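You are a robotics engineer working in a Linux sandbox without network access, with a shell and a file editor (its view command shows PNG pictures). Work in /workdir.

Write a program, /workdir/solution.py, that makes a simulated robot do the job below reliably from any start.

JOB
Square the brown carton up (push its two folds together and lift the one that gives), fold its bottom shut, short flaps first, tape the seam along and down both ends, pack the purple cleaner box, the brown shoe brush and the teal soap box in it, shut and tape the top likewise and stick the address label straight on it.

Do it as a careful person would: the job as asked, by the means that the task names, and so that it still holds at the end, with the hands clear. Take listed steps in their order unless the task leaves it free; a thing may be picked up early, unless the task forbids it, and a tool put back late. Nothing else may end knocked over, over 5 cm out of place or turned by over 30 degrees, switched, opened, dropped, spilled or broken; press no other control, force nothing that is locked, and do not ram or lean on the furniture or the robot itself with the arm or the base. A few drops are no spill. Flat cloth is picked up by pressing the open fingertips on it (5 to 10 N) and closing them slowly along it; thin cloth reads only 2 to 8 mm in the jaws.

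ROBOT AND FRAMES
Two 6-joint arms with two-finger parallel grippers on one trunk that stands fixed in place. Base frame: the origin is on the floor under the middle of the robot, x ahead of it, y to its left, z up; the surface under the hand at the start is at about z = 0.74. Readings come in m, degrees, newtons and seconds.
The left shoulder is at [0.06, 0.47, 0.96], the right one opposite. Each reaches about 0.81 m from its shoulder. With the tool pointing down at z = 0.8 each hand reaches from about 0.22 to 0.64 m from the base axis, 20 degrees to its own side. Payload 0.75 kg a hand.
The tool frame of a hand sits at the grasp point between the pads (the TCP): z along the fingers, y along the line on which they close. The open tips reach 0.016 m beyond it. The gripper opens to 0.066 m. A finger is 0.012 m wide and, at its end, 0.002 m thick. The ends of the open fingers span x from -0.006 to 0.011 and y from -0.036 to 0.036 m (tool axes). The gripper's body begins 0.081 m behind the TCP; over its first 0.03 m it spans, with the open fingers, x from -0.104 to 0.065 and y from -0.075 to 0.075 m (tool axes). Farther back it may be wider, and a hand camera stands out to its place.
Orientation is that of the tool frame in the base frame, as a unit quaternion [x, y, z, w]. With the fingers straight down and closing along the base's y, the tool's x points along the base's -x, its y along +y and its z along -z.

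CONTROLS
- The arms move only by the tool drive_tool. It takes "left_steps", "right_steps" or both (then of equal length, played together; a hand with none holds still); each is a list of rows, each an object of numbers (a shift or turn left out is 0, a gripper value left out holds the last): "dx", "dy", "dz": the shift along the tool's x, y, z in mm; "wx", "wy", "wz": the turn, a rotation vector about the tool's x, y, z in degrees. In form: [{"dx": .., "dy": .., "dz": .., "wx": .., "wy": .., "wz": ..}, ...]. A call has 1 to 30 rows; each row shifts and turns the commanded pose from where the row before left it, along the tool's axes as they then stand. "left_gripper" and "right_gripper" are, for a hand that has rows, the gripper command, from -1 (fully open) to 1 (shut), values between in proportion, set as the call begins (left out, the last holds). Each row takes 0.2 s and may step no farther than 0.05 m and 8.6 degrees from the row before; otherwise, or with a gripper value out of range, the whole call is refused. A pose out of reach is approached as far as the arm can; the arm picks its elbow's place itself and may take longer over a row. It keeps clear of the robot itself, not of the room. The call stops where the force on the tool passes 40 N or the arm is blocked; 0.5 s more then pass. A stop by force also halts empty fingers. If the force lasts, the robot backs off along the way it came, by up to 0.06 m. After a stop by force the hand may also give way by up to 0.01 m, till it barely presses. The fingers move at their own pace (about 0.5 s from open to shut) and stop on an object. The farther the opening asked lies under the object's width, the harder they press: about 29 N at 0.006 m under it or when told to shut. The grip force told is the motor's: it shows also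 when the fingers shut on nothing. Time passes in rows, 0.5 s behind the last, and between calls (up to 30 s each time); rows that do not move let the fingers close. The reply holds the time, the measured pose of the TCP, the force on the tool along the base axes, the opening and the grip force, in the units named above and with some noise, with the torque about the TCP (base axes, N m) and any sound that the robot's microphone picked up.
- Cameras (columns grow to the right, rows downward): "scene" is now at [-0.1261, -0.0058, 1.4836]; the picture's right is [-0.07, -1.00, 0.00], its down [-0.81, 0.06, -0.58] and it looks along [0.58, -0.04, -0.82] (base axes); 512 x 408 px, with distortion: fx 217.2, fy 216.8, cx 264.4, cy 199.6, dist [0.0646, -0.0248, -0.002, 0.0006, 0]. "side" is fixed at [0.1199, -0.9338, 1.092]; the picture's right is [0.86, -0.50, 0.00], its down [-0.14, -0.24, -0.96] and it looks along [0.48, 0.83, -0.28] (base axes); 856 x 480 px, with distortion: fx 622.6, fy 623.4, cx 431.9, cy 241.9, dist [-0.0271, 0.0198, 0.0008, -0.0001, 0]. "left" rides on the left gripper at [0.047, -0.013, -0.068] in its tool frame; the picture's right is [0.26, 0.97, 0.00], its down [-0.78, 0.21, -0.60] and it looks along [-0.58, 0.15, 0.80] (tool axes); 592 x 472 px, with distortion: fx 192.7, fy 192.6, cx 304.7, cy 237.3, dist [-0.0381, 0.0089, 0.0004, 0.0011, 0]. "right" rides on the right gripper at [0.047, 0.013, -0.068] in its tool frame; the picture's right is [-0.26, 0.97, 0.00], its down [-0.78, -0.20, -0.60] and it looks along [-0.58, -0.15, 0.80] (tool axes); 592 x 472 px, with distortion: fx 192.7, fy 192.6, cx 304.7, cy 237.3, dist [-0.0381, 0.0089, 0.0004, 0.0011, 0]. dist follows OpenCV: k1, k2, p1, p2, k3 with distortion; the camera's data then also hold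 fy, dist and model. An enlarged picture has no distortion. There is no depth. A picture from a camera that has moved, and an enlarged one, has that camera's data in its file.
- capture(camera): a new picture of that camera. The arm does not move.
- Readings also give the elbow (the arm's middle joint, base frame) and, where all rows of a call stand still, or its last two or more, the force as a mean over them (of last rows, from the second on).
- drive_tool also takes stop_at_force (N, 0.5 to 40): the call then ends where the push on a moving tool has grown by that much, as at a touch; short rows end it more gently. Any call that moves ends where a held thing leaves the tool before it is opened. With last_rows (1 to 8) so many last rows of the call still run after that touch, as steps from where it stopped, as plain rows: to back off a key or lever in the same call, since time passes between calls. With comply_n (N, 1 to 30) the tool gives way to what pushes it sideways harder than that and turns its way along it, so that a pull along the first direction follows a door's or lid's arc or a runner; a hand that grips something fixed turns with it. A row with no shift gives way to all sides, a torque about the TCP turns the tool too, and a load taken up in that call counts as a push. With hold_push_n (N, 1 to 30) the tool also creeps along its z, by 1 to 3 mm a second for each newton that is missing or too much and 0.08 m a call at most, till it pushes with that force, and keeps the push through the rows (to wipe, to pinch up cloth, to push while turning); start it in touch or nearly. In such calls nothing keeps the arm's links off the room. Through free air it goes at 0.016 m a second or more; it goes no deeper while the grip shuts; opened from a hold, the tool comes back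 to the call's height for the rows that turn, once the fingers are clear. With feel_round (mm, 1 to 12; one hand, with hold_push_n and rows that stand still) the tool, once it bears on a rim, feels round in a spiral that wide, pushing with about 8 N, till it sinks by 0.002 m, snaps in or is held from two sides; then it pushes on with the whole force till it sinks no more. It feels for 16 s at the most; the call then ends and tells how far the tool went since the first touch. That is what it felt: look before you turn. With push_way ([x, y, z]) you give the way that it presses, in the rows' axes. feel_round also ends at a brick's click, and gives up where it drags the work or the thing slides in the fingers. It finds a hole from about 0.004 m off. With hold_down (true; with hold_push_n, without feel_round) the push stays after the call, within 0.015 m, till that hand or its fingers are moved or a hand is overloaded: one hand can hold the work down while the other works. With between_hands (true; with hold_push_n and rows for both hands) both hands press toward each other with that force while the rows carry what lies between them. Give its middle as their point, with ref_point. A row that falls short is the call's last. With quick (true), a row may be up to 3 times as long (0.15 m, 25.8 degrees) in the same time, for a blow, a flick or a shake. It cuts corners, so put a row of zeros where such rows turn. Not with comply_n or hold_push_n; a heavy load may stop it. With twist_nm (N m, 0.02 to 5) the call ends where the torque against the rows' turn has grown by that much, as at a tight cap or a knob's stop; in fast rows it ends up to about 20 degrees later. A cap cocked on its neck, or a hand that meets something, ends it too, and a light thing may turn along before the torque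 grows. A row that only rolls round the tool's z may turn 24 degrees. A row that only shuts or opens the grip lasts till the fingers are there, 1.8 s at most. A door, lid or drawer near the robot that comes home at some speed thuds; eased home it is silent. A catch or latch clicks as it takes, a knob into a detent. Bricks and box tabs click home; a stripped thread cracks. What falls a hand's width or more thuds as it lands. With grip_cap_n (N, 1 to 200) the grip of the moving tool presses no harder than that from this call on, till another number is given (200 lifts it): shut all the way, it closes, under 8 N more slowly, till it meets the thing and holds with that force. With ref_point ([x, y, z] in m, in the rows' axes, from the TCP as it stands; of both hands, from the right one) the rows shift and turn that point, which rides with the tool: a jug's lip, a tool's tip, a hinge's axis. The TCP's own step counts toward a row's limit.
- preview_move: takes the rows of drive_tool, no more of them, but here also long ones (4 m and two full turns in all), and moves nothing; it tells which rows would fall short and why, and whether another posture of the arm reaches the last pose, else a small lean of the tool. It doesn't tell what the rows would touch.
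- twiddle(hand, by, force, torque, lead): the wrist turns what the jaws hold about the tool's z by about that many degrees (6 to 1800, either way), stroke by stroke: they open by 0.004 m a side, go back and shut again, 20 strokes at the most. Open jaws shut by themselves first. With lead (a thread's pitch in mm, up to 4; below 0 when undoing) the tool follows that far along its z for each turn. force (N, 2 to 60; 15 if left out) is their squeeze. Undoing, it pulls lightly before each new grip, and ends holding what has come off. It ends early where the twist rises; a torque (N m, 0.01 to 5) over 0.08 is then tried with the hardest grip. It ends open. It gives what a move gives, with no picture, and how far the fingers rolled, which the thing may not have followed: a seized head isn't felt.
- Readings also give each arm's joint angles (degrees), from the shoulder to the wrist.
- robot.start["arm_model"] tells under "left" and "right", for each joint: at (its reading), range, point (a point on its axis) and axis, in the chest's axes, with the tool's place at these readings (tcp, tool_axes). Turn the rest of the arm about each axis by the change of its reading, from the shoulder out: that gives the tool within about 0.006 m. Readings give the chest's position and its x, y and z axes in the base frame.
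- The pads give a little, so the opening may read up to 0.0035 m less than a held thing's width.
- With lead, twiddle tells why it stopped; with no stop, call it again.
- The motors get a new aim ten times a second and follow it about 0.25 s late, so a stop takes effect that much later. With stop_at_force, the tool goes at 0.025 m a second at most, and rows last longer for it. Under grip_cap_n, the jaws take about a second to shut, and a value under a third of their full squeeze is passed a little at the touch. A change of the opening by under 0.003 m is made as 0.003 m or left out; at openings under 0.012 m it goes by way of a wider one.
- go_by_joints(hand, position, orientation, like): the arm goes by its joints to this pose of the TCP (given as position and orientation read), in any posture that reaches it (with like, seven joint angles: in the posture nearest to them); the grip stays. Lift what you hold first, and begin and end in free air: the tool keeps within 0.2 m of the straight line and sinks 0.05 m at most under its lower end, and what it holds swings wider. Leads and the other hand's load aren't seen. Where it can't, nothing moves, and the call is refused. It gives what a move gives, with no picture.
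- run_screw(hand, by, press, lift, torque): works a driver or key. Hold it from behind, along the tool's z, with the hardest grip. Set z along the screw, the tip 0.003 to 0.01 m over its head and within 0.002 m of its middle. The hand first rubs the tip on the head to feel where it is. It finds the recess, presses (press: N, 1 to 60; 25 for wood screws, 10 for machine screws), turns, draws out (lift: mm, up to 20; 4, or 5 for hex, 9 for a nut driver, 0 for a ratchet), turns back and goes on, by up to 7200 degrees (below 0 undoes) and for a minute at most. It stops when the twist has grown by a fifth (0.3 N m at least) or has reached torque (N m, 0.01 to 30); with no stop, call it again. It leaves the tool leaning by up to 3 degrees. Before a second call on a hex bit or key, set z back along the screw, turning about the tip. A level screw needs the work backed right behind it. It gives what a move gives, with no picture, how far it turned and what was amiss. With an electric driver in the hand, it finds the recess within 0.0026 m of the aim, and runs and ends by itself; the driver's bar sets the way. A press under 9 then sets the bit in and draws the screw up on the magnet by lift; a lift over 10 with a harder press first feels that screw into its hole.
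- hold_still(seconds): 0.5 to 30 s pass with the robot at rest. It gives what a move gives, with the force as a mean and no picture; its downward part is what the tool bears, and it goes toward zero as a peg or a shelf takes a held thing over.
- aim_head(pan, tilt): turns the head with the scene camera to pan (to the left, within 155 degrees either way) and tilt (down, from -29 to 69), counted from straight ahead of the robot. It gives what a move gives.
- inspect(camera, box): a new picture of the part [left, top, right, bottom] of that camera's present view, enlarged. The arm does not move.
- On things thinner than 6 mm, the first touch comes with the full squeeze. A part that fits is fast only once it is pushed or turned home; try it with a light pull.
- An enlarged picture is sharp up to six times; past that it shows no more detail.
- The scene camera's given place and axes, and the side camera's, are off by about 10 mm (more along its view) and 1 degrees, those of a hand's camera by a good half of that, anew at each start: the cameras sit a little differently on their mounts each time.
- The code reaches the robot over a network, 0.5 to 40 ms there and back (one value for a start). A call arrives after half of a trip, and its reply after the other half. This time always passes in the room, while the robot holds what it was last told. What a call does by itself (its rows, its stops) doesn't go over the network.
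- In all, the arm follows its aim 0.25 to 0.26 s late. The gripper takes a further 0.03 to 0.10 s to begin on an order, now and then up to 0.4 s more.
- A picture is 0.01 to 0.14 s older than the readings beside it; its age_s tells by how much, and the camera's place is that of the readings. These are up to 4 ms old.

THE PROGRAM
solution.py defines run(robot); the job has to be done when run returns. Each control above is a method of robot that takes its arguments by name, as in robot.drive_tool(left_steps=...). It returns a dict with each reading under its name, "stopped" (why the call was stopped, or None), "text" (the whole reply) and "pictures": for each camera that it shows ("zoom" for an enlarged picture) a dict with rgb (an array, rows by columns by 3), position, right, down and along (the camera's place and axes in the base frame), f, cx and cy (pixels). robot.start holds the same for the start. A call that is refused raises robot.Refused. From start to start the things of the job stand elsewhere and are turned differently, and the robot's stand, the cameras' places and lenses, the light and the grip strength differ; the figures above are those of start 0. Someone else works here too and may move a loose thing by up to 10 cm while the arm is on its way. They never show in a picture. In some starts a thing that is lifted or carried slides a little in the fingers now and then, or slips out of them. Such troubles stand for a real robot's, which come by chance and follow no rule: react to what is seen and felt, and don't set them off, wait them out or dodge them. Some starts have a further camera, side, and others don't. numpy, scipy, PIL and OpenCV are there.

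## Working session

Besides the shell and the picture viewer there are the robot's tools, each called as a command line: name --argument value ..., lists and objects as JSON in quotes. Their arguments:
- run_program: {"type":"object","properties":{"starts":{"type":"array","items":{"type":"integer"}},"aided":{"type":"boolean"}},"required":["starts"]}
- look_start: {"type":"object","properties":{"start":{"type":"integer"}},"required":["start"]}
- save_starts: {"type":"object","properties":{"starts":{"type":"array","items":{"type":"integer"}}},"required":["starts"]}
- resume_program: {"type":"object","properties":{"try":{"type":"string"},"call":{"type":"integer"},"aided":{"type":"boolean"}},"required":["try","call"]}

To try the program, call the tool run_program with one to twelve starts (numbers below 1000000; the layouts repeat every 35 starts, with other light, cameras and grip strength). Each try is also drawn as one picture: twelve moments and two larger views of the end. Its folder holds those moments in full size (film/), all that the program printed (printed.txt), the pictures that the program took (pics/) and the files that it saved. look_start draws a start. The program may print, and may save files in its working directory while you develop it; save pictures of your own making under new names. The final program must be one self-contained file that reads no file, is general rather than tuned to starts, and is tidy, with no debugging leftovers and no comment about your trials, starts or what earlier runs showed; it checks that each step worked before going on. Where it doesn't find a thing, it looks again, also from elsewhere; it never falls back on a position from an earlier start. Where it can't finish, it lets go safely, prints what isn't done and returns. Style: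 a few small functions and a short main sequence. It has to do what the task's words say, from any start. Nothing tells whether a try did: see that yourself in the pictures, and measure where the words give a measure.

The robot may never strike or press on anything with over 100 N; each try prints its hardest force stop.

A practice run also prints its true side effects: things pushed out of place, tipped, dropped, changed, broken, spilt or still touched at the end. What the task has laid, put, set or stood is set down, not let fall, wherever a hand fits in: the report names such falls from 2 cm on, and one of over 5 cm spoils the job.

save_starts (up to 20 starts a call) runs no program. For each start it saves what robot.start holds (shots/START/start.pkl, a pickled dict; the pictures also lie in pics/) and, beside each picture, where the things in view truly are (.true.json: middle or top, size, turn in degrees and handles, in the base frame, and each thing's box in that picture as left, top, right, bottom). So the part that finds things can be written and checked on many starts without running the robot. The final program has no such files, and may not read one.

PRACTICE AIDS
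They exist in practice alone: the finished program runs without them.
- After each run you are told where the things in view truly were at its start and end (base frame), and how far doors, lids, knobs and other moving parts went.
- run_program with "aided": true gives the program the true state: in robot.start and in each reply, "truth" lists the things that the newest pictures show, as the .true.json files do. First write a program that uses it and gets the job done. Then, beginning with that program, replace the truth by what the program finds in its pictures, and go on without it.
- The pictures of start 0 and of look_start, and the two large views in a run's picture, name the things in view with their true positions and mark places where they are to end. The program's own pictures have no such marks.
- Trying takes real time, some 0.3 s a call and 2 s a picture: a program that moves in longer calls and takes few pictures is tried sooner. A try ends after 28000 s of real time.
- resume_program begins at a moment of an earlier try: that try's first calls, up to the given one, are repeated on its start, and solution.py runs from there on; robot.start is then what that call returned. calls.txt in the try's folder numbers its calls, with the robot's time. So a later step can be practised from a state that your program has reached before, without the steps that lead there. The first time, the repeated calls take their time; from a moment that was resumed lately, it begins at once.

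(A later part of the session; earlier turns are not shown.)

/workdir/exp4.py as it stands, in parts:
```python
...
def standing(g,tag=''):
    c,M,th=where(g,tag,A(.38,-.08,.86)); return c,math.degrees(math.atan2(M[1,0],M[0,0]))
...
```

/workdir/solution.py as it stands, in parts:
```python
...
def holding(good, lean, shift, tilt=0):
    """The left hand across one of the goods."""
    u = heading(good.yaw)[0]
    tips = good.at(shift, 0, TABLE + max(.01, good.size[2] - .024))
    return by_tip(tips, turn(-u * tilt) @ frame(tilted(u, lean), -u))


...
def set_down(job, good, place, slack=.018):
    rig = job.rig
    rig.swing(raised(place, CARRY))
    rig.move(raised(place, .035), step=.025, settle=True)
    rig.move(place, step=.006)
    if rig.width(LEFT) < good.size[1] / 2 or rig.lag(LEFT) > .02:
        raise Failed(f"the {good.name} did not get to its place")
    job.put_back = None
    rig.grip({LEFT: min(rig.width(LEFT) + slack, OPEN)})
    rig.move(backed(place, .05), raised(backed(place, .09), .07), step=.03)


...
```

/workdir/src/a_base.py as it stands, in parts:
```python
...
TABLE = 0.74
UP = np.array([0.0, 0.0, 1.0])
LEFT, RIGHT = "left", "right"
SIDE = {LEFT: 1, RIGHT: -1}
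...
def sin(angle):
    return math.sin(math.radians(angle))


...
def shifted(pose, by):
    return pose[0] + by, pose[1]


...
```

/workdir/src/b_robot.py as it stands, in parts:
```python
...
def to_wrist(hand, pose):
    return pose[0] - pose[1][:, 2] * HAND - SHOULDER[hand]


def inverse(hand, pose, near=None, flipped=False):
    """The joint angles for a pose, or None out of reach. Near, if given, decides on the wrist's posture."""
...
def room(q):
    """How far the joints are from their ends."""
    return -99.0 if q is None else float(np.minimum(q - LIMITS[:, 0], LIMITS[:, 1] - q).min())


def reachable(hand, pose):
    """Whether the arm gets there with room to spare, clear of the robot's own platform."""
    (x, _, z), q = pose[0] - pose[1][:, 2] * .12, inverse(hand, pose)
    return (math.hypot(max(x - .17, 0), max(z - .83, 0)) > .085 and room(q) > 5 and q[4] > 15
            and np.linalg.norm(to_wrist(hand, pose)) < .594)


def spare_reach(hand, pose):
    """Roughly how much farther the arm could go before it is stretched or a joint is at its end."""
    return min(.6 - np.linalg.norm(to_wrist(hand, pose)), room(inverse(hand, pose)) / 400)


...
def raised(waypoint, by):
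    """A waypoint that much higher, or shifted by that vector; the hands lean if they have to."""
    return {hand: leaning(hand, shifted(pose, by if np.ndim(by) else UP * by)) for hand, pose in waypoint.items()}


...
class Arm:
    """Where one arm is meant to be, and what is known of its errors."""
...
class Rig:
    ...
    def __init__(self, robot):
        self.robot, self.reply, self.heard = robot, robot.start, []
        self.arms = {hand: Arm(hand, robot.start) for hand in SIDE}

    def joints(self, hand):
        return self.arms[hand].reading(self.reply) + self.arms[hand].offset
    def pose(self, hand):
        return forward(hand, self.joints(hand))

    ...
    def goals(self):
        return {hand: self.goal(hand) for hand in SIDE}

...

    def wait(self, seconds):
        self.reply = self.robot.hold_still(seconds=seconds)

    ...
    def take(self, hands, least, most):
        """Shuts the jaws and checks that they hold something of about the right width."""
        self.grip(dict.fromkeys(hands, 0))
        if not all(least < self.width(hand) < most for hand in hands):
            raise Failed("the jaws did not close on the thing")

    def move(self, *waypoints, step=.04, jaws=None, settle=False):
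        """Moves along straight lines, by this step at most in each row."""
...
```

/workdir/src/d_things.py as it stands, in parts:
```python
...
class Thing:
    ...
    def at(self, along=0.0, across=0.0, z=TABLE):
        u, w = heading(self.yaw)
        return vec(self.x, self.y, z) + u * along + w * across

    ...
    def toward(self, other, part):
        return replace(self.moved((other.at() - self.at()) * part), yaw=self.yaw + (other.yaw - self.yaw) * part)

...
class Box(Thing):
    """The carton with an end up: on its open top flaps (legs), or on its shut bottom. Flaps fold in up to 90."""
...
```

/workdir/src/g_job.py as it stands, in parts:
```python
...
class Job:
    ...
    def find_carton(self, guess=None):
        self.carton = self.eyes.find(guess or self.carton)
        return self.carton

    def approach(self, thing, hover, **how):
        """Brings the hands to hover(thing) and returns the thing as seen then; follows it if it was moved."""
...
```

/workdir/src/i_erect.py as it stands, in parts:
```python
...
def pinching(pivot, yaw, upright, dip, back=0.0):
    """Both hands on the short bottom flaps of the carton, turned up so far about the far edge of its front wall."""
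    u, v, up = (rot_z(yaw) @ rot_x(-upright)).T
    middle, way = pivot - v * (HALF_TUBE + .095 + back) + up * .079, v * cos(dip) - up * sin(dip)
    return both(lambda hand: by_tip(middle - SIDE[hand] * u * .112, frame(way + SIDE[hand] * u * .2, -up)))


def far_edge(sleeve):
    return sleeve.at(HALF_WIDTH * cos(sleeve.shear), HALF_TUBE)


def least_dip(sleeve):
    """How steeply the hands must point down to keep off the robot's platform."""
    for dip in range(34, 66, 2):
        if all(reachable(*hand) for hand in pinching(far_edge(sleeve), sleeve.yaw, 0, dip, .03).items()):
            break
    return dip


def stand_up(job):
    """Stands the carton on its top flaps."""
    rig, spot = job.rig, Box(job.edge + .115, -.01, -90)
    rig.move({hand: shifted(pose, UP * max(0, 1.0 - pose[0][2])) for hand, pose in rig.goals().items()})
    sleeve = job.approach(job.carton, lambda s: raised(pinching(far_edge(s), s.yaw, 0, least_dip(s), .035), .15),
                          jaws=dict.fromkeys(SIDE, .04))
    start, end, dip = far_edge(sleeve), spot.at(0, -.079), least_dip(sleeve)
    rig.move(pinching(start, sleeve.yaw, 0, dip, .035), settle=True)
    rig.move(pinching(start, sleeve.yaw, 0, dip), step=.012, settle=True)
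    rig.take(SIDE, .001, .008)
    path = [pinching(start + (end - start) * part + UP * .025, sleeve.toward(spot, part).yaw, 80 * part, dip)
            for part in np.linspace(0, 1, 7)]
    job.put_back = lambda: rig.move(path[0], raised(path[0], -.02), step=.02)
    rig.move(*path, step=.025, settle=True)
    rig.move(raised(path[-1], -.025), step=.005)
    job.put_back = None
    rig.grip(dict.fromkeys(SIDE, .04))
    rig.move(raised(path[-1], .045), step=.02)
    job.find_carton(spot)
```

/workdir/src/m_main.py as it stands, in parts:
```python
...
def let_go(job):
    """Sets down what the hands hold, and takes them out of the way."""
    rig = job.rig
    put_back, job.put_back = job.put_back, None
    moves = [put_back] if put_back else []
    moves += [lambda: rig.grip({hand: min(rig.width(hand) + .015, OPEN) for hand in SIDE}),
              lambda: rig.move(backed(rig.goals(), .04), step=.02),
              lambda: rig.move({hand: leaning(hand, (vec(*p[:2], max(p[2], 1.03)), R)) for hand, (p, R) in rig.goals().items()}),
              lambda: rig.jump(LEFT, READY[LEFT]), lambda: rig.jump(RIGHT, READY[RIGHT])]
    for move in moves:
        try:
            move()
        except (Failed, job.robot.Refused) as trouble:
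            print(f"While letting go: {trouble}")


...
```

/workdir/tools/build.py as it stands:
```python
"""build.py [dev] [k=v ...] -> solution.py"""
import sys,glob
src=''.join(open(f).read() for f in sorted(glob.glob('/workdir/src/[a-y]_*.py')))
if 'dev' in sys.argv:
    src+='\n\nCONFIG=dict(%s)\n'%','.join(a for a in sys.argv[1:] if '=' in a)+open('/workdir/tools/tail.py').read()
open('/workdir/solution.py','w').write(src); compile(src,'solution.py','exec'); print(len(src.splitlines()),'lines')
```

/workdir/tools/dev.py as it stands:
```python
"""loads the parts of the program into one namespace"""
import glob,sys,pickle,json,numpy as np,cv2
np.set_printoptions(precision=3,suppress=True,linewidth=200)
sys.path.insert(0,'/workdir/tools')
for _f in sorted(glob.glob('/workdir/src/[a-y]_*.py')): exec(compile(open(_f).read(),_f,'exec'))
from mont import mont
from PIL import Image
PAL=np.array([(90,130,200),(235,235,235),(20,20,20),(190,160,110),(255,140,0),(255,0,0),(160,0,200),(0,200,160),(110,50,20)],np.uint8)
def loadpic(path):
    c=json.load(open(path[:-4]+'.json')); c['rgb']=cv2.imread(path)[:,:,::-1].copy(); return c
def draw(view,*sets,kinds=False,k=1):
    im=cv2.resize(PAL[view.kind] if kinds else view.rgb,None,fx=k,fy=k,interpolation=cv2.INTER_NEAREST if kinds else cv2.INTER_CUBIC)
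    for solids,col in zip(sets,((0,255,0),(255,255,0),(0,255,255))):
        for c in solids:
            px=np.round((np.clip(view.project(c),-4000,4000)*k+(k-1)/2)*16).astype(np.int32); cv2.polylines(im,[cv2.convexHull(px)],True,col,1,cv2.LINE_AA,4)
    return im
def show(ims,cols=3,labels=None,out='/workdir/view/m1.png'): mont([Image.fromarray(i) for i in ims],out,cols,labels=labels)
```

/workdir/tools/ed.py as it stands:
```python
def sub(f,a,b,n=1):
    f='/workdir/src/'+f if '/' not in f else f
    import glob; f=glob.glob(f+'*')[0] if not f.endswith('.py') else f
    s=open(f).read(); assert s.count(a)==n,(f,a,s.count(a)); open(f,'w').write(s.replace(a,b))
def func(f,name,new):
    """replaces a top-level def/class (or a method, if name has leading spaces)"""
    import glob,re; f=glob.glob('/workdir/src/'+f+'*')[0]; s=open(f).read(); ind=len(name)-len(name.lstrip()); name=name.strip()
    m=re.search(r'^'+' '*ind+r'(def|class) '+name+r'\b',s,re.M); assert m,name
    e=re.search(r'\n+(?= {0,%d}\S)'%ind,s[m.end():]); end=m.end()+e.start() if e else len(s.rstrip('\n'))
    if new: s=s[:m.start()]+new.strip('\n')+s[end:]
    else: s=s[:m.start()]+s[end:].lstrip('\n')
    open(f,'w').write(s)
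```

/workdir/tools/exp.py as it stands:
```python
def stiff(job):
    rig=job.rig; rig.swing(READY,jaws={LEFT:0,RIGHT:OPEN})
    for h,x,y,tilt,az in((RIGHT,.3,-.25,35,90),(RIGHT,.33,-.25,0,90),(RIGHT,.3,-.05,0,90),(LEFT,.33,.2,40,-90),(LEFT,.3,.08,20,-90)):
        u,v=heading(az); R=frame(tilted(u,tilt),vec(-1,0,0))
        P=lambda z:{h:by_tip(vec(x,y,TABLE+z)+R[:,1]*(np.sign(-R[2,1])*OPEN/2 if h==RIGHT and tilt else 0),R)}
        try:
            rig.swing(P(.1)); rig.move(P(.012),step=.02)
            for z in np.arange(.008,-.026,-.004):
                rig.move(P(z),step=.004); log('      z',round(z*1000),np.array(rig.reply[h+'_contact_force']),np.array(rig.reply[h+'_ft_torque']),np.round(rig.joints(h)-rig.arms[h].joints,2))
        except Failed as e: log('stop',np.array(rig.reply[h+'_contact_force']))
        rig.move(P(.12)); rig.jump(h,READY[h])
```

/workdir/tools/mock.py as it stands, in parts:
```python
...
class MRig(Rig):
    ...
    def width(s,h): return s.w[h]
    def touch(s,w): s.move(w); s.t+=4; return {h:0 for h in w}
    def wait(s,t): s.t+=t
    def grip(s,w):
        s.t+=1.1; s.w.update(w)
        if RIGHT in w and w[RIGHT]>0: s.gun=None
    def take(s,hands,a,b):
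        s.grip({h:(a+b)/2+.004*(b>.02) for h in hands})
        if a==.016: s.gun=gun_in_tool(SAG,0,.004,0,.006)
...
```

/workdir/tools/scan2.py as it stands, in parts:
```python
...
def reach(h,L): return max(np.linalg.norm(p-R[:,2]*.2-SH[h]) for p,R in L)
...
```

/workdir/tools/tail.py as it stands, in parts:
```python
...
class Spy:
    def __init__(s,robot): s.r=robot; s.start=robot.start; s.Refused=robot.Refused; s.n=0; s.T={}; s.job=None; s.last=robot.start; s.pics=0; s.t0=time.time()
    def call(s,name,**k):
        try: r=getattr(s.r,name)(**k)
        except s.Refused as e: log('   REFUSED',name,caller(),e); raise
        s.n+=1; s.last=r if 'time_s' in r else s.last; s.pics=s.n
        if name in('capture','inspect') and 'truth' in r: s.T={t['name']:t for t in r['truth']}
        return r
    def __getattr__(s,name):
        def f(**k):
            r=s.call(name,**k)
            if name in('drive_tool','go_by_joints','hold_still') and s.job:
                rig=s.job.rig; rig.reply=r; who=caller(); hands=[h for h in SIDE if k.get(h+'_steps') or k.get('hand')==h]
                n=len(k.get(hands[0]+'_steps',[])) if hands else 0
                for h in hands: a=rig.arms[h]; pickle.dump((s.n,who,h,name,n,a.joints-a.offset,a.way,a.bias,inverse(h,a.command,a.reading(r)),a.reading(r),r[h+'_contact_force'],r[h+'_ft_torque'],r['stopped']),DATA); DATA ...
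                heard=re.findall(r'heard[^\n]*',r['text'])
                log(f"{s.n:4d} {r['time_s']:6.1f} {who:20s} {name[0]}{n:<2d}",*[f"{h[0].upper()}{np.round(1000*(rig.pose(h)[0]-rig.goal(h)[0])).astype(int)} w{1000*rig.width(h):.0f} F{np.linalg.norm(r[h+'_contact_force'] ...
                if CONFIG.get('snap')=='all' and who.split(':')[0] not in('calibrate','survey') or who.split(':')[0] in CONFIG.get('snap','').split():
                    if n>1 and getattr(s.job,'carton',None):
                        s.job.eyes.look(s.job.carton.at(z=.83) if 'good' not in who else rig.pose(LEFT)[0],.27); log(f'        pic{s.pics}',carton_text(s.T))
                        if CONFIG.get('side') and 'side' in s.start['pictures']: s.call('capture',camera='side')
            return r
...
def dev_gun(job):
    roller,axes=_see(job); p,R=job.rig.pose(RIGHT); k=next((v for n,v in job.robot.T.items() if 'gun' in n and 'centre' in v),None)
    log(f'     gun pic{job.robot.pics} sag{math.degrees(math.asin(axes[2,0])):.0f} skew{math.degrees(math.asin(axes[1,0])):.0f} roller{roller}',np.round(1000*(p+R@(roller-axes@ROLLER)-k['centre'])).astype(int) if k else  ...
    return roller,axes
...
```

```bash
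cd /workdir/tools; python - <<'E'
from ed import *
sub('b_','max(z - .83, 0)) > .085 and','max(z - .83, 0)) > .105 and')
sub('b_','''        self.arms = {hand: Arm(hand, robot.start) for hand in SIDE}
''','''        self.arms = {hand: Arm(hand, robot.start) for hand in SIDE}
        self.taken = {}                     # the least width of what each hand took last
''')
sub('b_','''        self.grip(dict.fromkeys(hands, 0))
        if not''','''        self.grip(dict.fromkeys(hands, 0))
        self.taken = dict.fromkeys(hands, least)
        if not''')
sub('b_','''    def wait(self, seconds):''','''    def holds(self):
        return any(self.width(hand) > least for hand, least in self.taken.items())

    def wait(self, seconds):''')
sub('m_','[put_back] if put_back else []','[put_back] if put_back and rig.holds() else []')
sub('h_','''    tips = good.at(shift, 0, TABLE + max(.01, good.size[2] - .024))
''','''    tips = good.at(shift, 0, TABLE + (.016 if good.size[2] > .04 else .006 + .008 * sin(lean)))
''')
sub('h_','if rig.width(LEFT) < good.size[1] / 2 or rig.lag','if not rig.holds() or rig.lag')
T='/workdir/tools/tail.py'
sub(T,"; s.pics=s.n\n","; s.pics+=name=='inspect'; s.hp+=name=='capture'\n")
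sub(T,"s.pics=0; s.t0","s.pics=-1; s.hp=0; s.t0")
sub(T,"gun pic{job.robot.pics}","gun cap{job.robot.hp}")
sub(T,"*heard,re.sub","*heard,*re.findall(r'out of reach[^\\n]*',r['text']),re.sub")
sub('/workdir/tools/mock.py',"    def wait(s,t)","    def holds(s): return True\n    def wait(s,t)")
E
python mock.py "range(0,35,2)" | tail -42; python build.py dev snap=\"all\" src=73
```

```text
0 0.23 sq -0.11 [(-0.09, np.float64(-20.0)), (-0.09, np.float64(-24.0))] 600 
2 0.23 sq -0.07 [(-0.07, np.float64(-12.0)), (-0.09, np.float64(-16.0))] 604 drawn
4 0.23 sq -0.11 [(-0.09, np.float64(-20.0)), (-0.07, np.float64(-20.0))] 602 
6 0.33 sq -0.11 [] stand it on its top flaps: the left arm does not reach @ stand_up:108 drawn
8 0.23 sq -0.05 [(-0.09, np.float64(-20.0)), (-0.05, np.float64(-20.0))] 588 
10 0.23 sq -0.11 [(-0.07, np.float64(-20.0)), (-0.05, np.float64(-16.0))] 614 drawn
12 0.28 sq -0.09 [(-0.07, np.float64(-16.0)), (-0.05, np.float64(-12.0))] 604 drawn
14 0.23 sq -0.11 [(-0.09, np.float64(-20.0)), (-0.07, np.float64(-20.0))] 600 
16 0.23 sq -0.11 [(-0.09, np.float64(-20.0)), (-0.07, np.float64(-20.0))] 596 
18 0.23 sq -0.02 [(-0.09, np.float64(-16.0)), (-0.05, np.float64(-16.0))] 591 
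20 0.23 sq -0.11 [(-0.09, np.float64(-20.0)), (-0.07, np.float64(-20.0))] 602 
22 0.23 sq -0.11 [(-0.09, np.float64(-20.0)), (-0.09, np.float64(-20.0))] 598 
24 0.28 sq -0.06 [(-0.07, np.float64(-16.0)), (-0.05, np.float64(-12.0))] 591 
26 0.28 sq -0.05 [(-0.07, np.float64(-16.0)), (-0.05, np.float64(-12.0))] 590 
28 0.28 sq -0.11 [(-0.09, np.float64(-20.0)), (-0.05, np.float64(-20.0))] 594 
30 0.23 sq -0.11 [(-0.09, np.float64(-20.0)), (-0.07, np.float64(-20.0))] 613 drawn
32 0.28 sq -0.11 [(-0.09, np.float64(-20.0)), (-0.05, np.float64(-20.0))] 596 
34 0.23 sq -0.11 [(-0.09, np.float64(-20.0)), (-0.09, np.float64(-24.0))] 603 
touch:24 move tablel 18 [(0, -1), (2, -1), (4, -1)]
touch:24 move tabler 18 [(0, -1), (2, -1), (4, -1)]
near_end:97 swing cartonG 34 [(2, -3), (12, -3), (24, -3)]
stick_label:54 move hands 17 [(0, 2), (2, 2), (4, 2)]
touch:24 move goodsl 5 [(2, 0), (6, 0), (10, 0)]
take_gun:31 move leafletG 2 [(2, -3), (2, -3)]
lay_gun_down:47 move leafletG 2 [(2, -2), (2, -2)]
stand_up:112 move limitr 5 [(12, 3), (24, 3), (26, 3)]
crease_bottom:29 move limitr 5 [(12, 4), (24, 4), (26, 4)]
take_good:59 move feederl 1 [(20, 4)]
1864 lines
```

```bash
cd /workdir/tools; python - <<'E'
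from ed import *
func('b_','reachable','''
def off_platform(pose):
    """How much nearer the hand could come to the robot's own platform."""
    x, _, z = pose[0] - pose[1][:, 2] * .12
    return math.hypot(max(x - .17, 0), max(z - .83, 0)) - .1


def reachable(hand, pose):
    """Whether the arm gets there with room to spare."""
    q = inverse(hand, pose)
    return off_platform(pose) > 0 and room(q) > 5 and q[4] > 15 and np.linalg.norm(to_wrist(hand, pose)) < .594
''')
func('i_','least_dip','''
def best_dip(sleeve):
    """How steeply the hands are to point down: enough to keep off the robot's platform, and within their reach."""
    def margin(dip):
        hands = pinching(far_edge(sleeve), sleeve.yaw, 0, dip, .035)
        return min(.006, *(min(off_platform(pose), spare_reach(hand, pose)) for hand, pose in hands.items()))

    return max(range(30, 66, 2), key=margin)
''')
sub('i_','least_dip','best_dip',2)
E
sed -n 100,112p ../src/i_erect.py; python mock.py "[6,12,5,22]" stand_up
```

```text
    sleeve = job.approach(job.carton, lambda s: raised(pinching(far_edge(s), s.yaw, 0, best_dip(s), .035), .15),
                          jaws=dict.fromkeys(SIDE, .04))
    start, end, dip = far_edge(sleeve), spot.at(0, -.079), best_dip(sleeve)
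    rig.move(pinching(start, sleeve.yaw, 0, dip, .035), settle=True)
    rig.move(pinching(start, sleeve.yaw, 0, dip), step=.012, settle=True)
    rig.take(SIDE, .001, .008)
    path = [pinching(start + (end - start) * part + UP * .025, sleeve.toward(spot, part).yaw, 80 * part, dip)
            for part in np.linspace(0, 1, 7)]
    job.put_back = lambda: rig.move(path[0], raised(path[0], -.02), step=.02)
    rig.move(*path, step=.025, settle=True)
    rig.move(raised(path[-1], -.025), step=.005)
    job.put_back = None
    rig.grip(dict.fromkeys(SIDE, .04))
6 0.33 sq -0.11 [] stand it on its top flaps: the left arm does not reach @ stand_up:109 drawn
    stand_up:99 move 4 [ 16  14 105  71  64 -20] [  8   7 100  37  71  -3] {}
    stand_up:100 swing 18 [ 75  19  88 -43  56  78] [ 62 -18 134 -44  41  73] {}
    stand_up:103 move 5 [ 75  33  98 -59  41 102] [ 62   7 145 -99  28 137] {'cartonl': 3, 'cartonr': 3, 'stepr': 9}
    stand_up:104 move 4 [ 71  34  95 -58  39  97] [  55   10  142 -104   24  135] {'cartonl': -17, 'cartonr': -17}
12 0.28 sq -0.09 [(-0.07, np.float64(-16.0)), (-0.05, np.float64(-12.0))] 604 drawn
    stand_up:99 move 4 [ 15   5 117  72  63 -24] [ 13  -1 110  37  67  -1] {}
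    stand_up:100 swing 16 [ 77  14  93 -31  58  68] [ 68 -18 129 -30  49  62] {}
    stand_up:103 move 5 [ 77  27 104 -44  39  88] [ 68   4 143 -67  24 107] {'cartonl': 3, 'cartonr': 3}
    stand_up:104 move 4 [ 73  28 101 -43  37  83] [ 61   6 140 -67  21 101] {'cartonl': -20, 'cartonr': -20}
    stand_up:109 move 15 [ 35  49  39  44 122  36] [ 34  45  46  42 120  32] {'cartonl': -18, 'limitl': 5, 'cartonr': -18, 'limitr': 7, 'stepr': 10}
    stand_up:110 move 6 [ 35  49  44  42 118  32] [ 34  45  50  41 117  28] {'limitl': 6, 'limitr': 7}
    stand_up:113 move 5 [ 34  43  41  47 120  39] [ 33  43  40  46 124  38] {'limitl': 7, 'limitr': 3}
5 0.23000000000000004 sq 0.03 [(-0.07, np.float64(-20.0)), (-0.01, np.float64(-20.0))] 594 
    stand_up:99 move 4 [ -6  -5 130  63  79 -34] [ 35  -1 109  35  55  19] {}
    stand_up:100 swing 17 [ 82  -9 121 -34  56  76] [ 83   2 109 -33  58  76] {}
    stand_up:103 move 5 [ 82  10 133 -57  33 108] [ 83  18 120 -51  37 102] {'cartonl': 3, 'cartonr': 3}
    stand_up:104 move 4 [ 75  11 132 -58  30 103] [ 78  19 119 -51  34  97] {'cartonl': -20, 'cartonr': -20}
    stand_up:109 move 14 [ 39  37  61  42 112  31] [ 37  34  66  41 112  28] {'cartonl': -18, 'stepl': 10, 'cartonr': -18}
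    stand_up:110 move 6 [ 39  38  64  41 109  28] [ 37  35  69  40 109  25] {}
    stand_up:113 move 5 [ 39  36  53  45 118  37] [ 37  33  59  43 118  34] {'limitl': 9, 'limitr': 9}
22 0.23 sq -0.11 [(-0.09, np.float64(-20.0)), (-0.09, np.float64(-20.0))] 598 
    stand_up:99 move 4 [ 21  -2 126  76  58 -25] [ 11 -11 121  38  67  -3] {}
    stand_up:100 swing 17 [ 84  16  89 -32  63  74] [ 79 -25 135 -32  56  72] {}
    stand_up:103 move 5 [ 84  29 101 -43  43  93] [ 79  -1 150 -67  29 116] {'cartonl': 3, 'cartonr': 3}
    stand_up:104 move 4 [ 80  30  99 -43  41  88] [ 70   1 148 -70  25 111] {'cartonl': -20, 'cartonr': -20}
    stand_up:109 move 15 [ 39  37  61  42 112  31] [ 37  34  66  41 112  28] {'cartonl': -18, 'cartonr': -18, 'stepr': 11}
    stand_up:110 move 6 [ 39  38  64  41 109  28] [ 37  35  69  40 109  25] {}
    stand_up:113 move 5 [ 39  36  53  45 118  37] [ 37  33  59  43 118  34] {'limitl': 9, 'limitr': 9}
touch:24 move goodsl 2 [(6, 0), (12, 0)]
touch:24 move tablel 4 [(6, -1), (12, -1), (5, -1)]
touch:24 move tabler 4 [(6, -1), (12, -1), (5, -1)]
stand_up:113 move limitr 1 [(12, 3)]
crease_bottom:29 move limitr 1 [(12, 4)]
near_end:97 swing cartonG 6 [(12, -3), (22, -2), (12, 0)]
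stick_label:54 move hands 3 [(12, 2), (5, 2), (22, 2)]
```

```bash
cd /workdir/tools; python - <<'E'
from ed import *
func('i_','best_dip','''
def best_dip(sleeve, spot):
    """How steeply the hands are to point down: enough to keep off the robot's platform, and within their reach."""
    def margin(dip):
        ends = pinching(far_edge(sleeve), sleeve.yaw, 0, dip, .035), raised(standing(sleeve, spot, dip, 1), .045)
        return min(.006, *(min(off_platform(pose), spare_reach(hand, pose)) for end in ends for hand, pose in end.items()))

    return max(range(24, 66, 2), key=margin)
''')
sub('i_','''def best_dip(''','''def standing(sleeve, spot, dip, part):
    """The hands part of the way to standing the carton at this spot; it rocks upright from there."""
    pivot = far_edge(sleeve) * (1 - part) + spot.at(0, -.079) * part + UP * .025
    return pinching(pivot, sleeve.toward(spot, part).yaw, 79 * part, dip)


def best_dip(''')
func('i_','stand_up','''
def stand_up(job):
    """Stands the carton on its top flaps."""
    rig, spot = job.rig, Box(job.edge + .105, -.01, -90)

    def before_flaps(sleeve, back):
        return pinching(far_edge(sleeve), sleeve.yaw, 0, best_dip(sleeve, spot), back)

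    rig.move({hand: shifted(pose, UP * max(0, 1.0 - pose[0][2])) for hand, pose in rig.goals().items()})
    sleeve = job.approach(job.carton, lambda s: raised(before_flaps(s, .035), .15), jaws=dict.fromkeys(SIDE, .04))
    rig.move(before_flaps(sleeve, .035), settle=True)
    rig.move(before_flaps(sleeve, 0), step=.012, settle=True)
    rig.take(SIDE, .001, .008)
    dip = best_dip(sleeve, spot)
    path = [standing(sleeve, spot, dip, part) for part in np.linspace(0, 1, 7)]
    job.put_back = lambda: rig.move(path[0], raised(path[0], -.02), step=.02)
    rig.move(*path, step=.025, settle=True)
    rig.move(raised(path[-1], -.025), step=.005)
    job.put_back = None
    rig.grip(dict.fromkeys(SIDE, .04))
    rig.move(raised(path[-1], .045), step=.02)
    job.find_carton(spot)
''')
E
python mock.py "[6,12,5,22]" stand_up | cut -c1-150;  python build.py dev snap=\"all\" src=73
```

```text
6 0.33 sq -0.11 [(-0.07, np.float64(-20.0)), (-0.01, np.float64(-20.0))] 607 drawn
    stand_up:109 move 4 [ 16  14 105  71  64 -20] [  8   7 100  37  71  -3] {}
    stand_up:110 swing 18 [ 75  19  88 -43  56  78] [ 62 -18 134 -44  41  73] {}
    stand_up:111 move 5 [ 75  33  98 -59  41 102] [ 62   7 145 -99  28 137] {'cartonl': 3, 'cartonr': 3, 'stepr': 9}
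    stand_up:112 move 4 [ 71  34  95 -58  39  97] [  55   10  142 -104   24  135] {'cartonl': -17, 'cartonr': -17}
    stand_up:117 move 15 [ 35  54  23  38 124  42] [ 33  48  36  35 120  36] {'cartonl': -14, 'limitl': 3, 'cartonr': -17, 'limitr': 7, 'stepr': 5}
    stand_up:118 move 6 [ 34  47  41  35 112  34] [ 33  47  42  34 115  32] {'limitl': 6, 'limitr': 8}
    stand_up:121 move 5 [ 33  40  41  39 111  39] [ 32  39  41  38 115  37] {'limitr': 12}
12 0.28 sq -0.09 [(-0.07, np.float64(-16.0)), (-0.05, np.float64(-12.0))] 604 drawn
    stand_up:109 move 4 [ 15   5 117  72  63 -24] [ 13  -1 110  37  67  -1] {}
    stand_up:110 swing 16 [ 77  14  93 -31  58  68] [ 68 -18 129 -30  49  62] {}
    stand_up:111 move 5 [ 77  27 104 -44  39  88] [ 68   4 143 -67  24 107] {'cartonl': 3, 'cartonr': 3}
    stand_up:112 move 4 [ 73  28 101 -43  37  83] [ 61   6 140 -67  21 101] {'cartonl': -20, 'cartonr': -20}
    stand_up:117 move 15 [ 36  44  47  42 118  33] [ 35  41  53  41 117  30] {'cartonl': -18, 'limitl': 9, 'cartonr': -18, 'limitr': 10, 'stepr': 10}
    stand_up:118 move 6 [ 36  44  51  41 115  30] [ 35  41  57  39 114  27] {'limitl': 10, 'limitr': 11}
    stand_up:121 move 5 [ 36  43  41  46 122  40] [ 35  41  44  44 123  37] {'limitl': 5, 'limitr': 4}
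5 0.23000000000000004 sq 0.03 [(-0.07, np.float64(-20.0)), (-0.01, np.float64(-20.0))] 594 
    stand_up:109 move 4 [ -6  -5 130  63  79 -34] [ 35  -1 109  35  55  19] {}
    stand_up:110 swing 17 [ 82  -9 121 -34  56  76] [ 83   2 109 -33  58  76] {}
    stand_up:111 move 5 [ 82  10 133 -57  33 108] [ 83  18 120 -51  37 102] {'cartonl': 3, 'cartonr': 3}
    stand_up:112 move 4 [ 75  11 132 -58  30 103] [ 78  19 119 -51  34  97] {'cartonl': -20, 'cartonr': -20}
    stand_up:117 move 14 [ 40  34  66  41 110  30] [ 38  31  70  40 109  27] {'cartonl': -18, 'stepl': 10, 'cartonr': -18}
    stand_up:118 move 6 [ 40  35  68  41 107  27] [ 38  32  73  39 106  25] {}
    stand_up:121 move 5 [ 40  33  59  44 116  36] [ 38  30  64  42 115  33] {'limitl': 11, 'limitr': 12}
22 0.23 sq -0.11 [(-0.09, np.float64(-20.0)), (-0.09, np.float64(-20.0))] 598 
    stand_up:109 move 4 [ 21  -2 126  76  58 -25] [ 11 -11 121  38  67  -3] {}
    stand_up:110 swing 17 [ 84  16  89 -32  63  74] [ 79 -25 135 -32  56  72] {}
    stand_up:111 move 5 [ 84  29 101 -43  43  93] [ 79  -1 150 -67  29 116] {'cartonl': 3, 'cartonr': 3}
    stand_up:112 move 4 [ 80  30  99 -43  41  88] [ 70   1 148 -70  25 111] {'cartonl': -20, 'cartonr': -20}
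    stand_up:117 move 15 [ 40  34  66  41 110  30] [ 38  31  70  40 109  27] {'cartonl': -18, 'cartonr': -18, 'stepr': 11}
    stand_up:118 move 6 [ 40  35  68  41 107  27] [ 38  32  73  39 106  25] {}
    stand_up:121 move 5 [ 40  33  59  44 116  36] [ 38  30  64  42 115  33] {'limitl': 11, 'limitr': 12}
touch:24 move goodsl 2 [(6, 0), (12, 0)]
touch:24 move tablel 4 [(6, -1), (12, -1), (5, -1)]
touch:24 move tabler 4 [(6, -1), (12, -1), (5, -1)]
stand_up:117 move limitl 1 [(6, 3)]
take_gun:31 move leafletG 2 [(6, 4), (6, 4)]
near_end:97 swing cartonG 8 [(12, -3), (22, -2), (12, 0)]
stick_label:54 move hands 4 [(6, 2), (12, 2), (5, 2)]
stand_up:121 move limitr 1 [(12, 4)]
1878 lines
```

run_program --starts '[5,22,6]' --aided true

```text
start 5: the program ran to its end; ended at 244 s after 261 calls; force stops 0; side effects: none; picture: runs/074_start5/film.png
truly, at the start (base frame, m): brown carton middle [0.474, -0.001, 0.742], turned -88.0 degrees; purple cleaner box middle [0.288, 0.168, 0.761], turned -93.0 degrees; brown carton inside top [0.434, -0.002, 0.818], turned -88.0 degrees; brown shoe brush middle [0.436, 0.203, 0.756], turned -80.0 degrees; teal soap box middle [0.297, 0.042, 0.754], turned -168.0 degrees; address label middle [0.595, 0.175, 0.815], turned -94.0 degrees; brown carton front bottom flap middle [0.39, -0.003, 0.742], turned to 0.0 degrees (shut 90.0, open 0.0); brown carton back bottom flap middle [0.394, -0.153, 0.751], turned to 0.0 degrees (shut 90.0, open 0.0); brown carton left bottom flap middle [0.393, 0.032, 0.748], turned to 0.0 degrees (shut 90.0, open 0.0); brown carton left wall middle [0.473, 0.034, 0.748], turned to 2.0 degrees (shut 90.0, open 0.0); brown carton back wall middle [0.478, -0.151, 0.751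], turned to 178.0 degrees (shut 90.0, open 0.0); label feeder middle [0.633, 0.172, 0.777], turned -94.0 degrees; brown carton left top flap middle [0.553, 0.036, 0.748], turned to 0.0 degrees (shut 90.0, open 0.0); brown carton front top flap middle [0.557, 0.001, 0.742], turned to 0.0 degrees (shut 90.0, open 0.0); brown carton back top flap middle [0.561, -0.149, 0.751], turned to 0.0 degrees (shut 90.0, open 0.0); folded teal t-shirt middle [0.428, 0.513, 0.771], turned -89.0 degrees
truly, at the end (base frame, m): brown carton middle [0.34, 0.036, 0.742], turned -83.0 degrees; purple cleaner box middle [0.485, 0.316, 0.761], turned 1.0 degrees; brown carton inside top [0.301, 0.031, 0.818], turned -83.0 degrees; brown shoe brush middle [0.28, 0.67, 0.756], turned -89.0 degrees; teal soap box middle [0.399, 0.695, 0.754], turned -178.0 degrees; address label middle [0.595, 0.175, 0.815], turned -94.0 degrees; brown carton left wall middle [0.326, 0.15, 0.819], turned to 92.4 degrees (shut 90.0, open 0.0); brown carton left bottom flap middle [0.247, 0.141, 0.819], turned to 0.0 degrees (shut 90.0, open 0.0); brown carton left top flap middle [0.405, 0.16, 0.819], turned to -0.0 degrees (shut 90.0, open 0.0); brown carton back wall middle [0.339, 0.043, 0.895], turned to 87.6 degrees (shut 90.0, open 0.0); brown carton back bottom flap middle [0.256, 0.032, 0.895], turned to 0.1 degrees (shut 90.0, open 0.0); brown carton back top flap middle [0.423, 0.053, 0.895], turned to 0.0 degrees (shut 90.0, open 0.0); red tape gun middle [0.424, -0.369, 0.769], turned -7.0 degrees; brown carton right bottom flap middle [0.274, -0.081, 0.819], turned to -0.0 degrees (shut 90.0, open 0.0); brown carton right wall middle [0.354, -0.071, 0.819], turned to 92.4 degrees (shut 90.0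, open 0.0); yellow knob middle [0.313, -0.582, 0.75], turned 90.0 degrees
truly, parts that move: brown carton front bottom flap turns from 90 (shut) to 0 (open) degrees: 0 at the start, 0 to 0.1 on the way, 0.1 at the end; brown carton back bottom flap turns from 90 (shut) to 0 (open) degrees: 0 at the start, 0 to 0.1 on the way, 0.1 at the end; brown carton left bottom flap turns from 90 (shut) to 0 (open) degrees: 0 at the start, 0 to 0 on the way, 0 at the end; brown carton left wall turns from 90 (shut) to 0 (open) degrees: 2 at the start, 2 to 135 on the way, 92.4 at the end; brown carton back wall turns from 90 (shut) to 0 (open) degrees: 178 at the start, 45 to 178 on the way, 87.6 at the end; brown carton left top flap turns from 90 (shut) to 0 (open) degrees: 0 at the start, 0 to 0 on the way, -0 at the end; brown carton front top flap turns from 90 (shut) to 0 (open) degrees: 0 at the start, 0 to 0.2 on the way, 0.2 at the end; brown carton back top flap turns from 90 (shut) to 0 (open) degrees: 0 at the start, 0 to 0 on the way, 0 at the end
stand_up: a pose is out of reach
stand_up: a pose is out of reach
Not done: stand it on its top flaps; fold the short bottom flaps; turn it to the gun; shut

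start 22: the program ran to its end; ended at 533 s after 489 calls; force stops 3, the hardest at 50 N; side effects: none; picture: runs/074_start22/film.png
truly, at the start (base frame, m): brown carton middle [0.418, -0.253, 0.742], turned -94.0 degrees; purple cleaner box middle [0.32, -0.041, 0.761], turned -96.0 degrees; brown carton inside top [0.379, -0.251, 0.818], turned -94.0 degrees; brown shoe brush middle [0.452, -0.056, 0.756], turned -54.0 degrees; teal soap box middle [0.448, 0.081, 0.754], turned 78.0 degrees; address label middle [0.545, 0.013, 0.815], turned -89.0 degrees; brown carton back wall middle [0.408, -0.403, 0.751], turned to 178.0 degrees (shut 90.0, open 0.0); brown carton back bottom flap middle [0.325, -0.397, 0.751], turned to 0.0 degrees (shut 90.0, open 0.0); brown carton back top flap middle [0.492, -0.409, 0.751], turned to 0.0 degrees (shut 90.0, open 0.0); brown carton front bottom flap middle [0.335, -0.248, 0.742], turned to 0.0 degrees (shut 90.0, open 0.0); brown carton left wall middle [0.421, -0.218, 0.748], turned to 2.0 degrees (shut 90.0, open 0.0); brown carton left bottom flap middle [0.341, -0.213, 0.748], turned to 0.0 degrees (shut 90.0, open 0.0); brown carton front top flap middle [0.502, -0.259, 0.742], turned to 0.0 degrees (shut 90.0, open 0.0); brown carton left top flap middle [0.5, -0.224, 0.748], turned to 0.0 degrees (shut 90.0, open 0.0); folded teal t-shirt middle [0.428, 0.313, 0.771], turned -89.0 degrees; folded teal t-shirt middle [0.431, 0.317, 0.75], turned -91.0 degrees
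truly, at the end (base frame, m): brown carton middle [0.333, -0.126, 0.861], turned -15.0 degrees; purple cleaner box middle [0.416, 0.491, 0.761], turned 1.0 degrees; brown carton inside top [0.353, -0.052, 0.901], turned -15.0 degrees; brown shoe brush middle [0.557, 0.52, 0.756], turned -88.0 degrees; teal soap box middle [0.292, 0.527, 0.754], turned 90.0 degrees; address label middle [0.545, 0.013, 0.815], turned -89.0 degrees; folded teal t-shirt middle [0.428, 0.313, 0.771], turned -89.0 degrees; brown carton front bottom flap middle [0.343, -0.09, 0.907], turned to 90.0 degrees (shut 90.0, open 0.0); folded teal t-shirt middle [0.431, 0.317, 0.75], turned -91.0 degrees; brown carton back wall middle [0.377, 0.021, 0.861], turned to 91.8 degrees (shut 90.0, open 0.0); brown carton back bottom flap middle [0.367, -0.016, 0.907], turned to 90.4 degrees (shut 90.0, open 0.0); brown carton left bottom flap middle [0.284, -0.035, 0.901], turned to 93.1 degrees (shut 90.0, open 0.0); brown carton left wall middle [0.247, -0.023, 0.861], turned to 88.2 degrees (shut 90.0, open 0.0); brown carton front top flap middle [0.333, -0.127, 0.778], turned to -1.2 degrees (shut 90.0, open 0.0); brown carton right bottom flap middle [0.427, -0.071, 0.901], turned to 93.1 degrees (shut 90.0, open 0.0); brown carton back top flap middle [0.377, 0.02, 0.778], turned to 1.5 degrees (shut 90.0, open 0.0)
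truly, parts that move: brown carton back wall turns from 90 (shut) to 0 (open) degrees: 178 at the start, 45 to 178 on the way, 91.8 at the end; brown carton back bottom flap turns from 90 (shut) to 0 (open) degrees: 0 at the start, -1.2 to 90.6 on the way, 90.4 at the end; brown carton back top flap turns from 90 (shut) to 0 (open) degrees: 0 at the start, -1.1 to 9.1 on the way, 1.5 at the end; brown carton front bottom flap turns from 90 (shut) to 0 (open) degrees: 0 at the start, -1.4 to 90.6 on the way, 90 at the end; brown carton left wall turns from 90 (shut) to 0 (open) degrees: 2 at the start, 2 to 135 on the way, 88.2 at the end; brown carton left bottom flap turns from 90 (shut) to 0 (open) degrees: 0 at the start, -11.2 to 158.7 on the way, 93.1 at the end; brown carton front top flap turns from 90 (shut) to 0 (open) degrees: 0 at the start, -7.8 to 9.9 on the way, -1.2 at the end; brown carton left top flap turns from 90 (shut) to 0 (open) degrees: 0 at the start, 0 to 0 on the way, -0 at the end
turn_over: stopped in row 5 (right hand): the force on the tool passed its limit at 40 N (
open_top: stopped in row 1 (right hand): the force on the tool passed its limit at 50 N (t
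open_top: stopped in row 1 (right hand): the force on the tool passed its limit at 48 N (t
Not done: open the top; pack the cleaner box; pack the shoe brush; pack the soap box; fold

start 6: the program ran to its end; ended at 229 s after 246 calls; force stops 0; side effects: none; picture: runs/074_start6/film.png
truly, at the start (base frame, m): brown carton middle [0.504, -0.121, 0.742], turned -90.0 degrees; purple cleaner box middle [0.422, 0.077, 0.761], turned 90.0 degrees; brown carton inside top [0.464, -0.121, 0.818], turned -90.0 degrees; brown shoe brush middle [0.489, 0.113, 0.756], turned -91.0 degrees; teal soap box middle [0.555, 0.101, 0.754], turned -94.0 degrees; address label middle [0.619, 0.082, 0.815], turned -90.0 degrees; brown carton back bottom flap middle [0.419, -0.271, 0.751], turned to 0.0 degrees (shut 90.0, open 0.0); brown carton front bottom flap middle [0.42, -0.121, 0.742], turned to 0.0 degrees (shut 90.0, open 0.0); brown carton left bottom flap middle [0.424, -0.086, 0.748], turned to 0.0 degrees (shut 90.0, open 0.0); brown carton right bottom flap middle [0.423, -0.306, 0.744], turned to -0.0 degrees (shut 90.0, open 0.0); brown carton back wall middle [0.503, -0.271, 0.751], turned to 178.0 degrees (shut 90.0, open 0.0); brown carton left wall middle [0.504, -0.086, 0.748], turned to 2.0 degrees (shut 90.0, open 0.0); brown carton right wall middle [0.503, -0.306, 0.744], turned to 2.0 degrees (shut 90.0, open 0.0); brown carton back top flap middle [0.587, -0.272, 0.751], turned to 0.0 degrees (shut 90.0, open 0.0); brown carton front top flap middle [0.588, -0.122, 0.742], turned to 0.0 degrees (shut 90.0, open 0.0); brown carton left top flap middle [0.584, -0.087, 0.748], turned to 0.0 degrees (shut 90.0, open 0.0)
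truly, at the end (base frame, m): brown carton middle [0.493, -0.085, 0.742], turned -96.0 degrees; purple cleaner box middle [0.501, 0.592, 0.761], turned -179.0 degrees; brown carton inside top [0.454, -0.081, 0.818], turned -96.0 degrees; brown shoe brush middle [0.482, 0.263, 0.756], turned 1.0 degrees; teal soap box middle [0.459, 0.673, 0.754], turned 2.0 degrees; address label middle [0.626, 0.098, 0.815], turned -95.0 degrees; brown carton right bottom flap middle [0.402, -0.189, 0.818], turned to -1.5 degrees (shut 90.0, open 0.0); brown carton right wall middle [0.481, -0.197, 0.819], turned to 89.4 degrees (shut 90.0, open 0.0); brown carton back bottom flap middle [0.41, -0.077, 0.895], turned to -0.1 degrees (shut 90.0, open 0.0); brown carton left bottom flap middle [0.426, 0.035, 0.819], turned to -1.4 degrees (shut 90.0, open 0.0); brown carton back wall middle [0.493, -0.086, 0.895], turned to 90.6 degrees (shut 90.0, open 0.0); folded teal t-shirt middle [0.528, 0.413, 0.771], turned -89.0 degrees; brown carton right top flap middle [0.561, -0.205, 0.818], turned to -0.0 degrees (shut 90.0, open 0.0); brown carton left wall middle [0.505, 0.026, 0.819], turned to 89.4 degrees (shut 90.0, open 0.0); folded teal t-shirt middle [0.531, 0.417, 0.75], turned -91.0 degrees; brown carton back top flap middle [0.576, -0.095, 0.904], turned to -12.9 degrees (shut 90.0, open 0.0)
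truly, parts that move: brown carton back bottom flap turns from 90 (shut) to 0 (open) degrees: 0 at the start, -0.1 to 0 on the way, -0.1 at the end; brown carton front bottom flap turns from 90 (shut) to 0 (open) degrees: 0 at the start, 0 to 1.4 on the way, 1.2 at the end; brown carton left bottom flap turns from 90 (shut) to 0 (open) degrees: 0 at the start, -8 to 0 on the way, -1.4 at the end; brown carton right bottom flap turns from 90 (shut) to 0 (open) degrees: -0 at the start, -10.3 to -0 on the way, -1.5 at the end; brown carton back wall turns from 90 (shut) to 0 (open) degrees: 178 at the start, 45 to 178 on the way, 90.6 at the end; brown carton left wall turns from 90 (shut) to 0 (open) degrees: 2 at the start, 2 to 135 on the way, 89.4 at the end; brown carton right wall turns from 90 (shut) to 0 (open) degrees: 2 at the start, 2 to 135 on the way, 89.4 at the end; brown carton back top flap turns from 90 (shut) to 0 (open) degrees: 0 at the start, -27.6 to 0 on the way, -12.9 at the end
park: the fingertips feel nothing
stand_up: the left arm does not reach
stand_up: the left arm does not reach
Not done: stand it on its top flaps; fold the short bottom flaps; turn it to the gun; shut
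```

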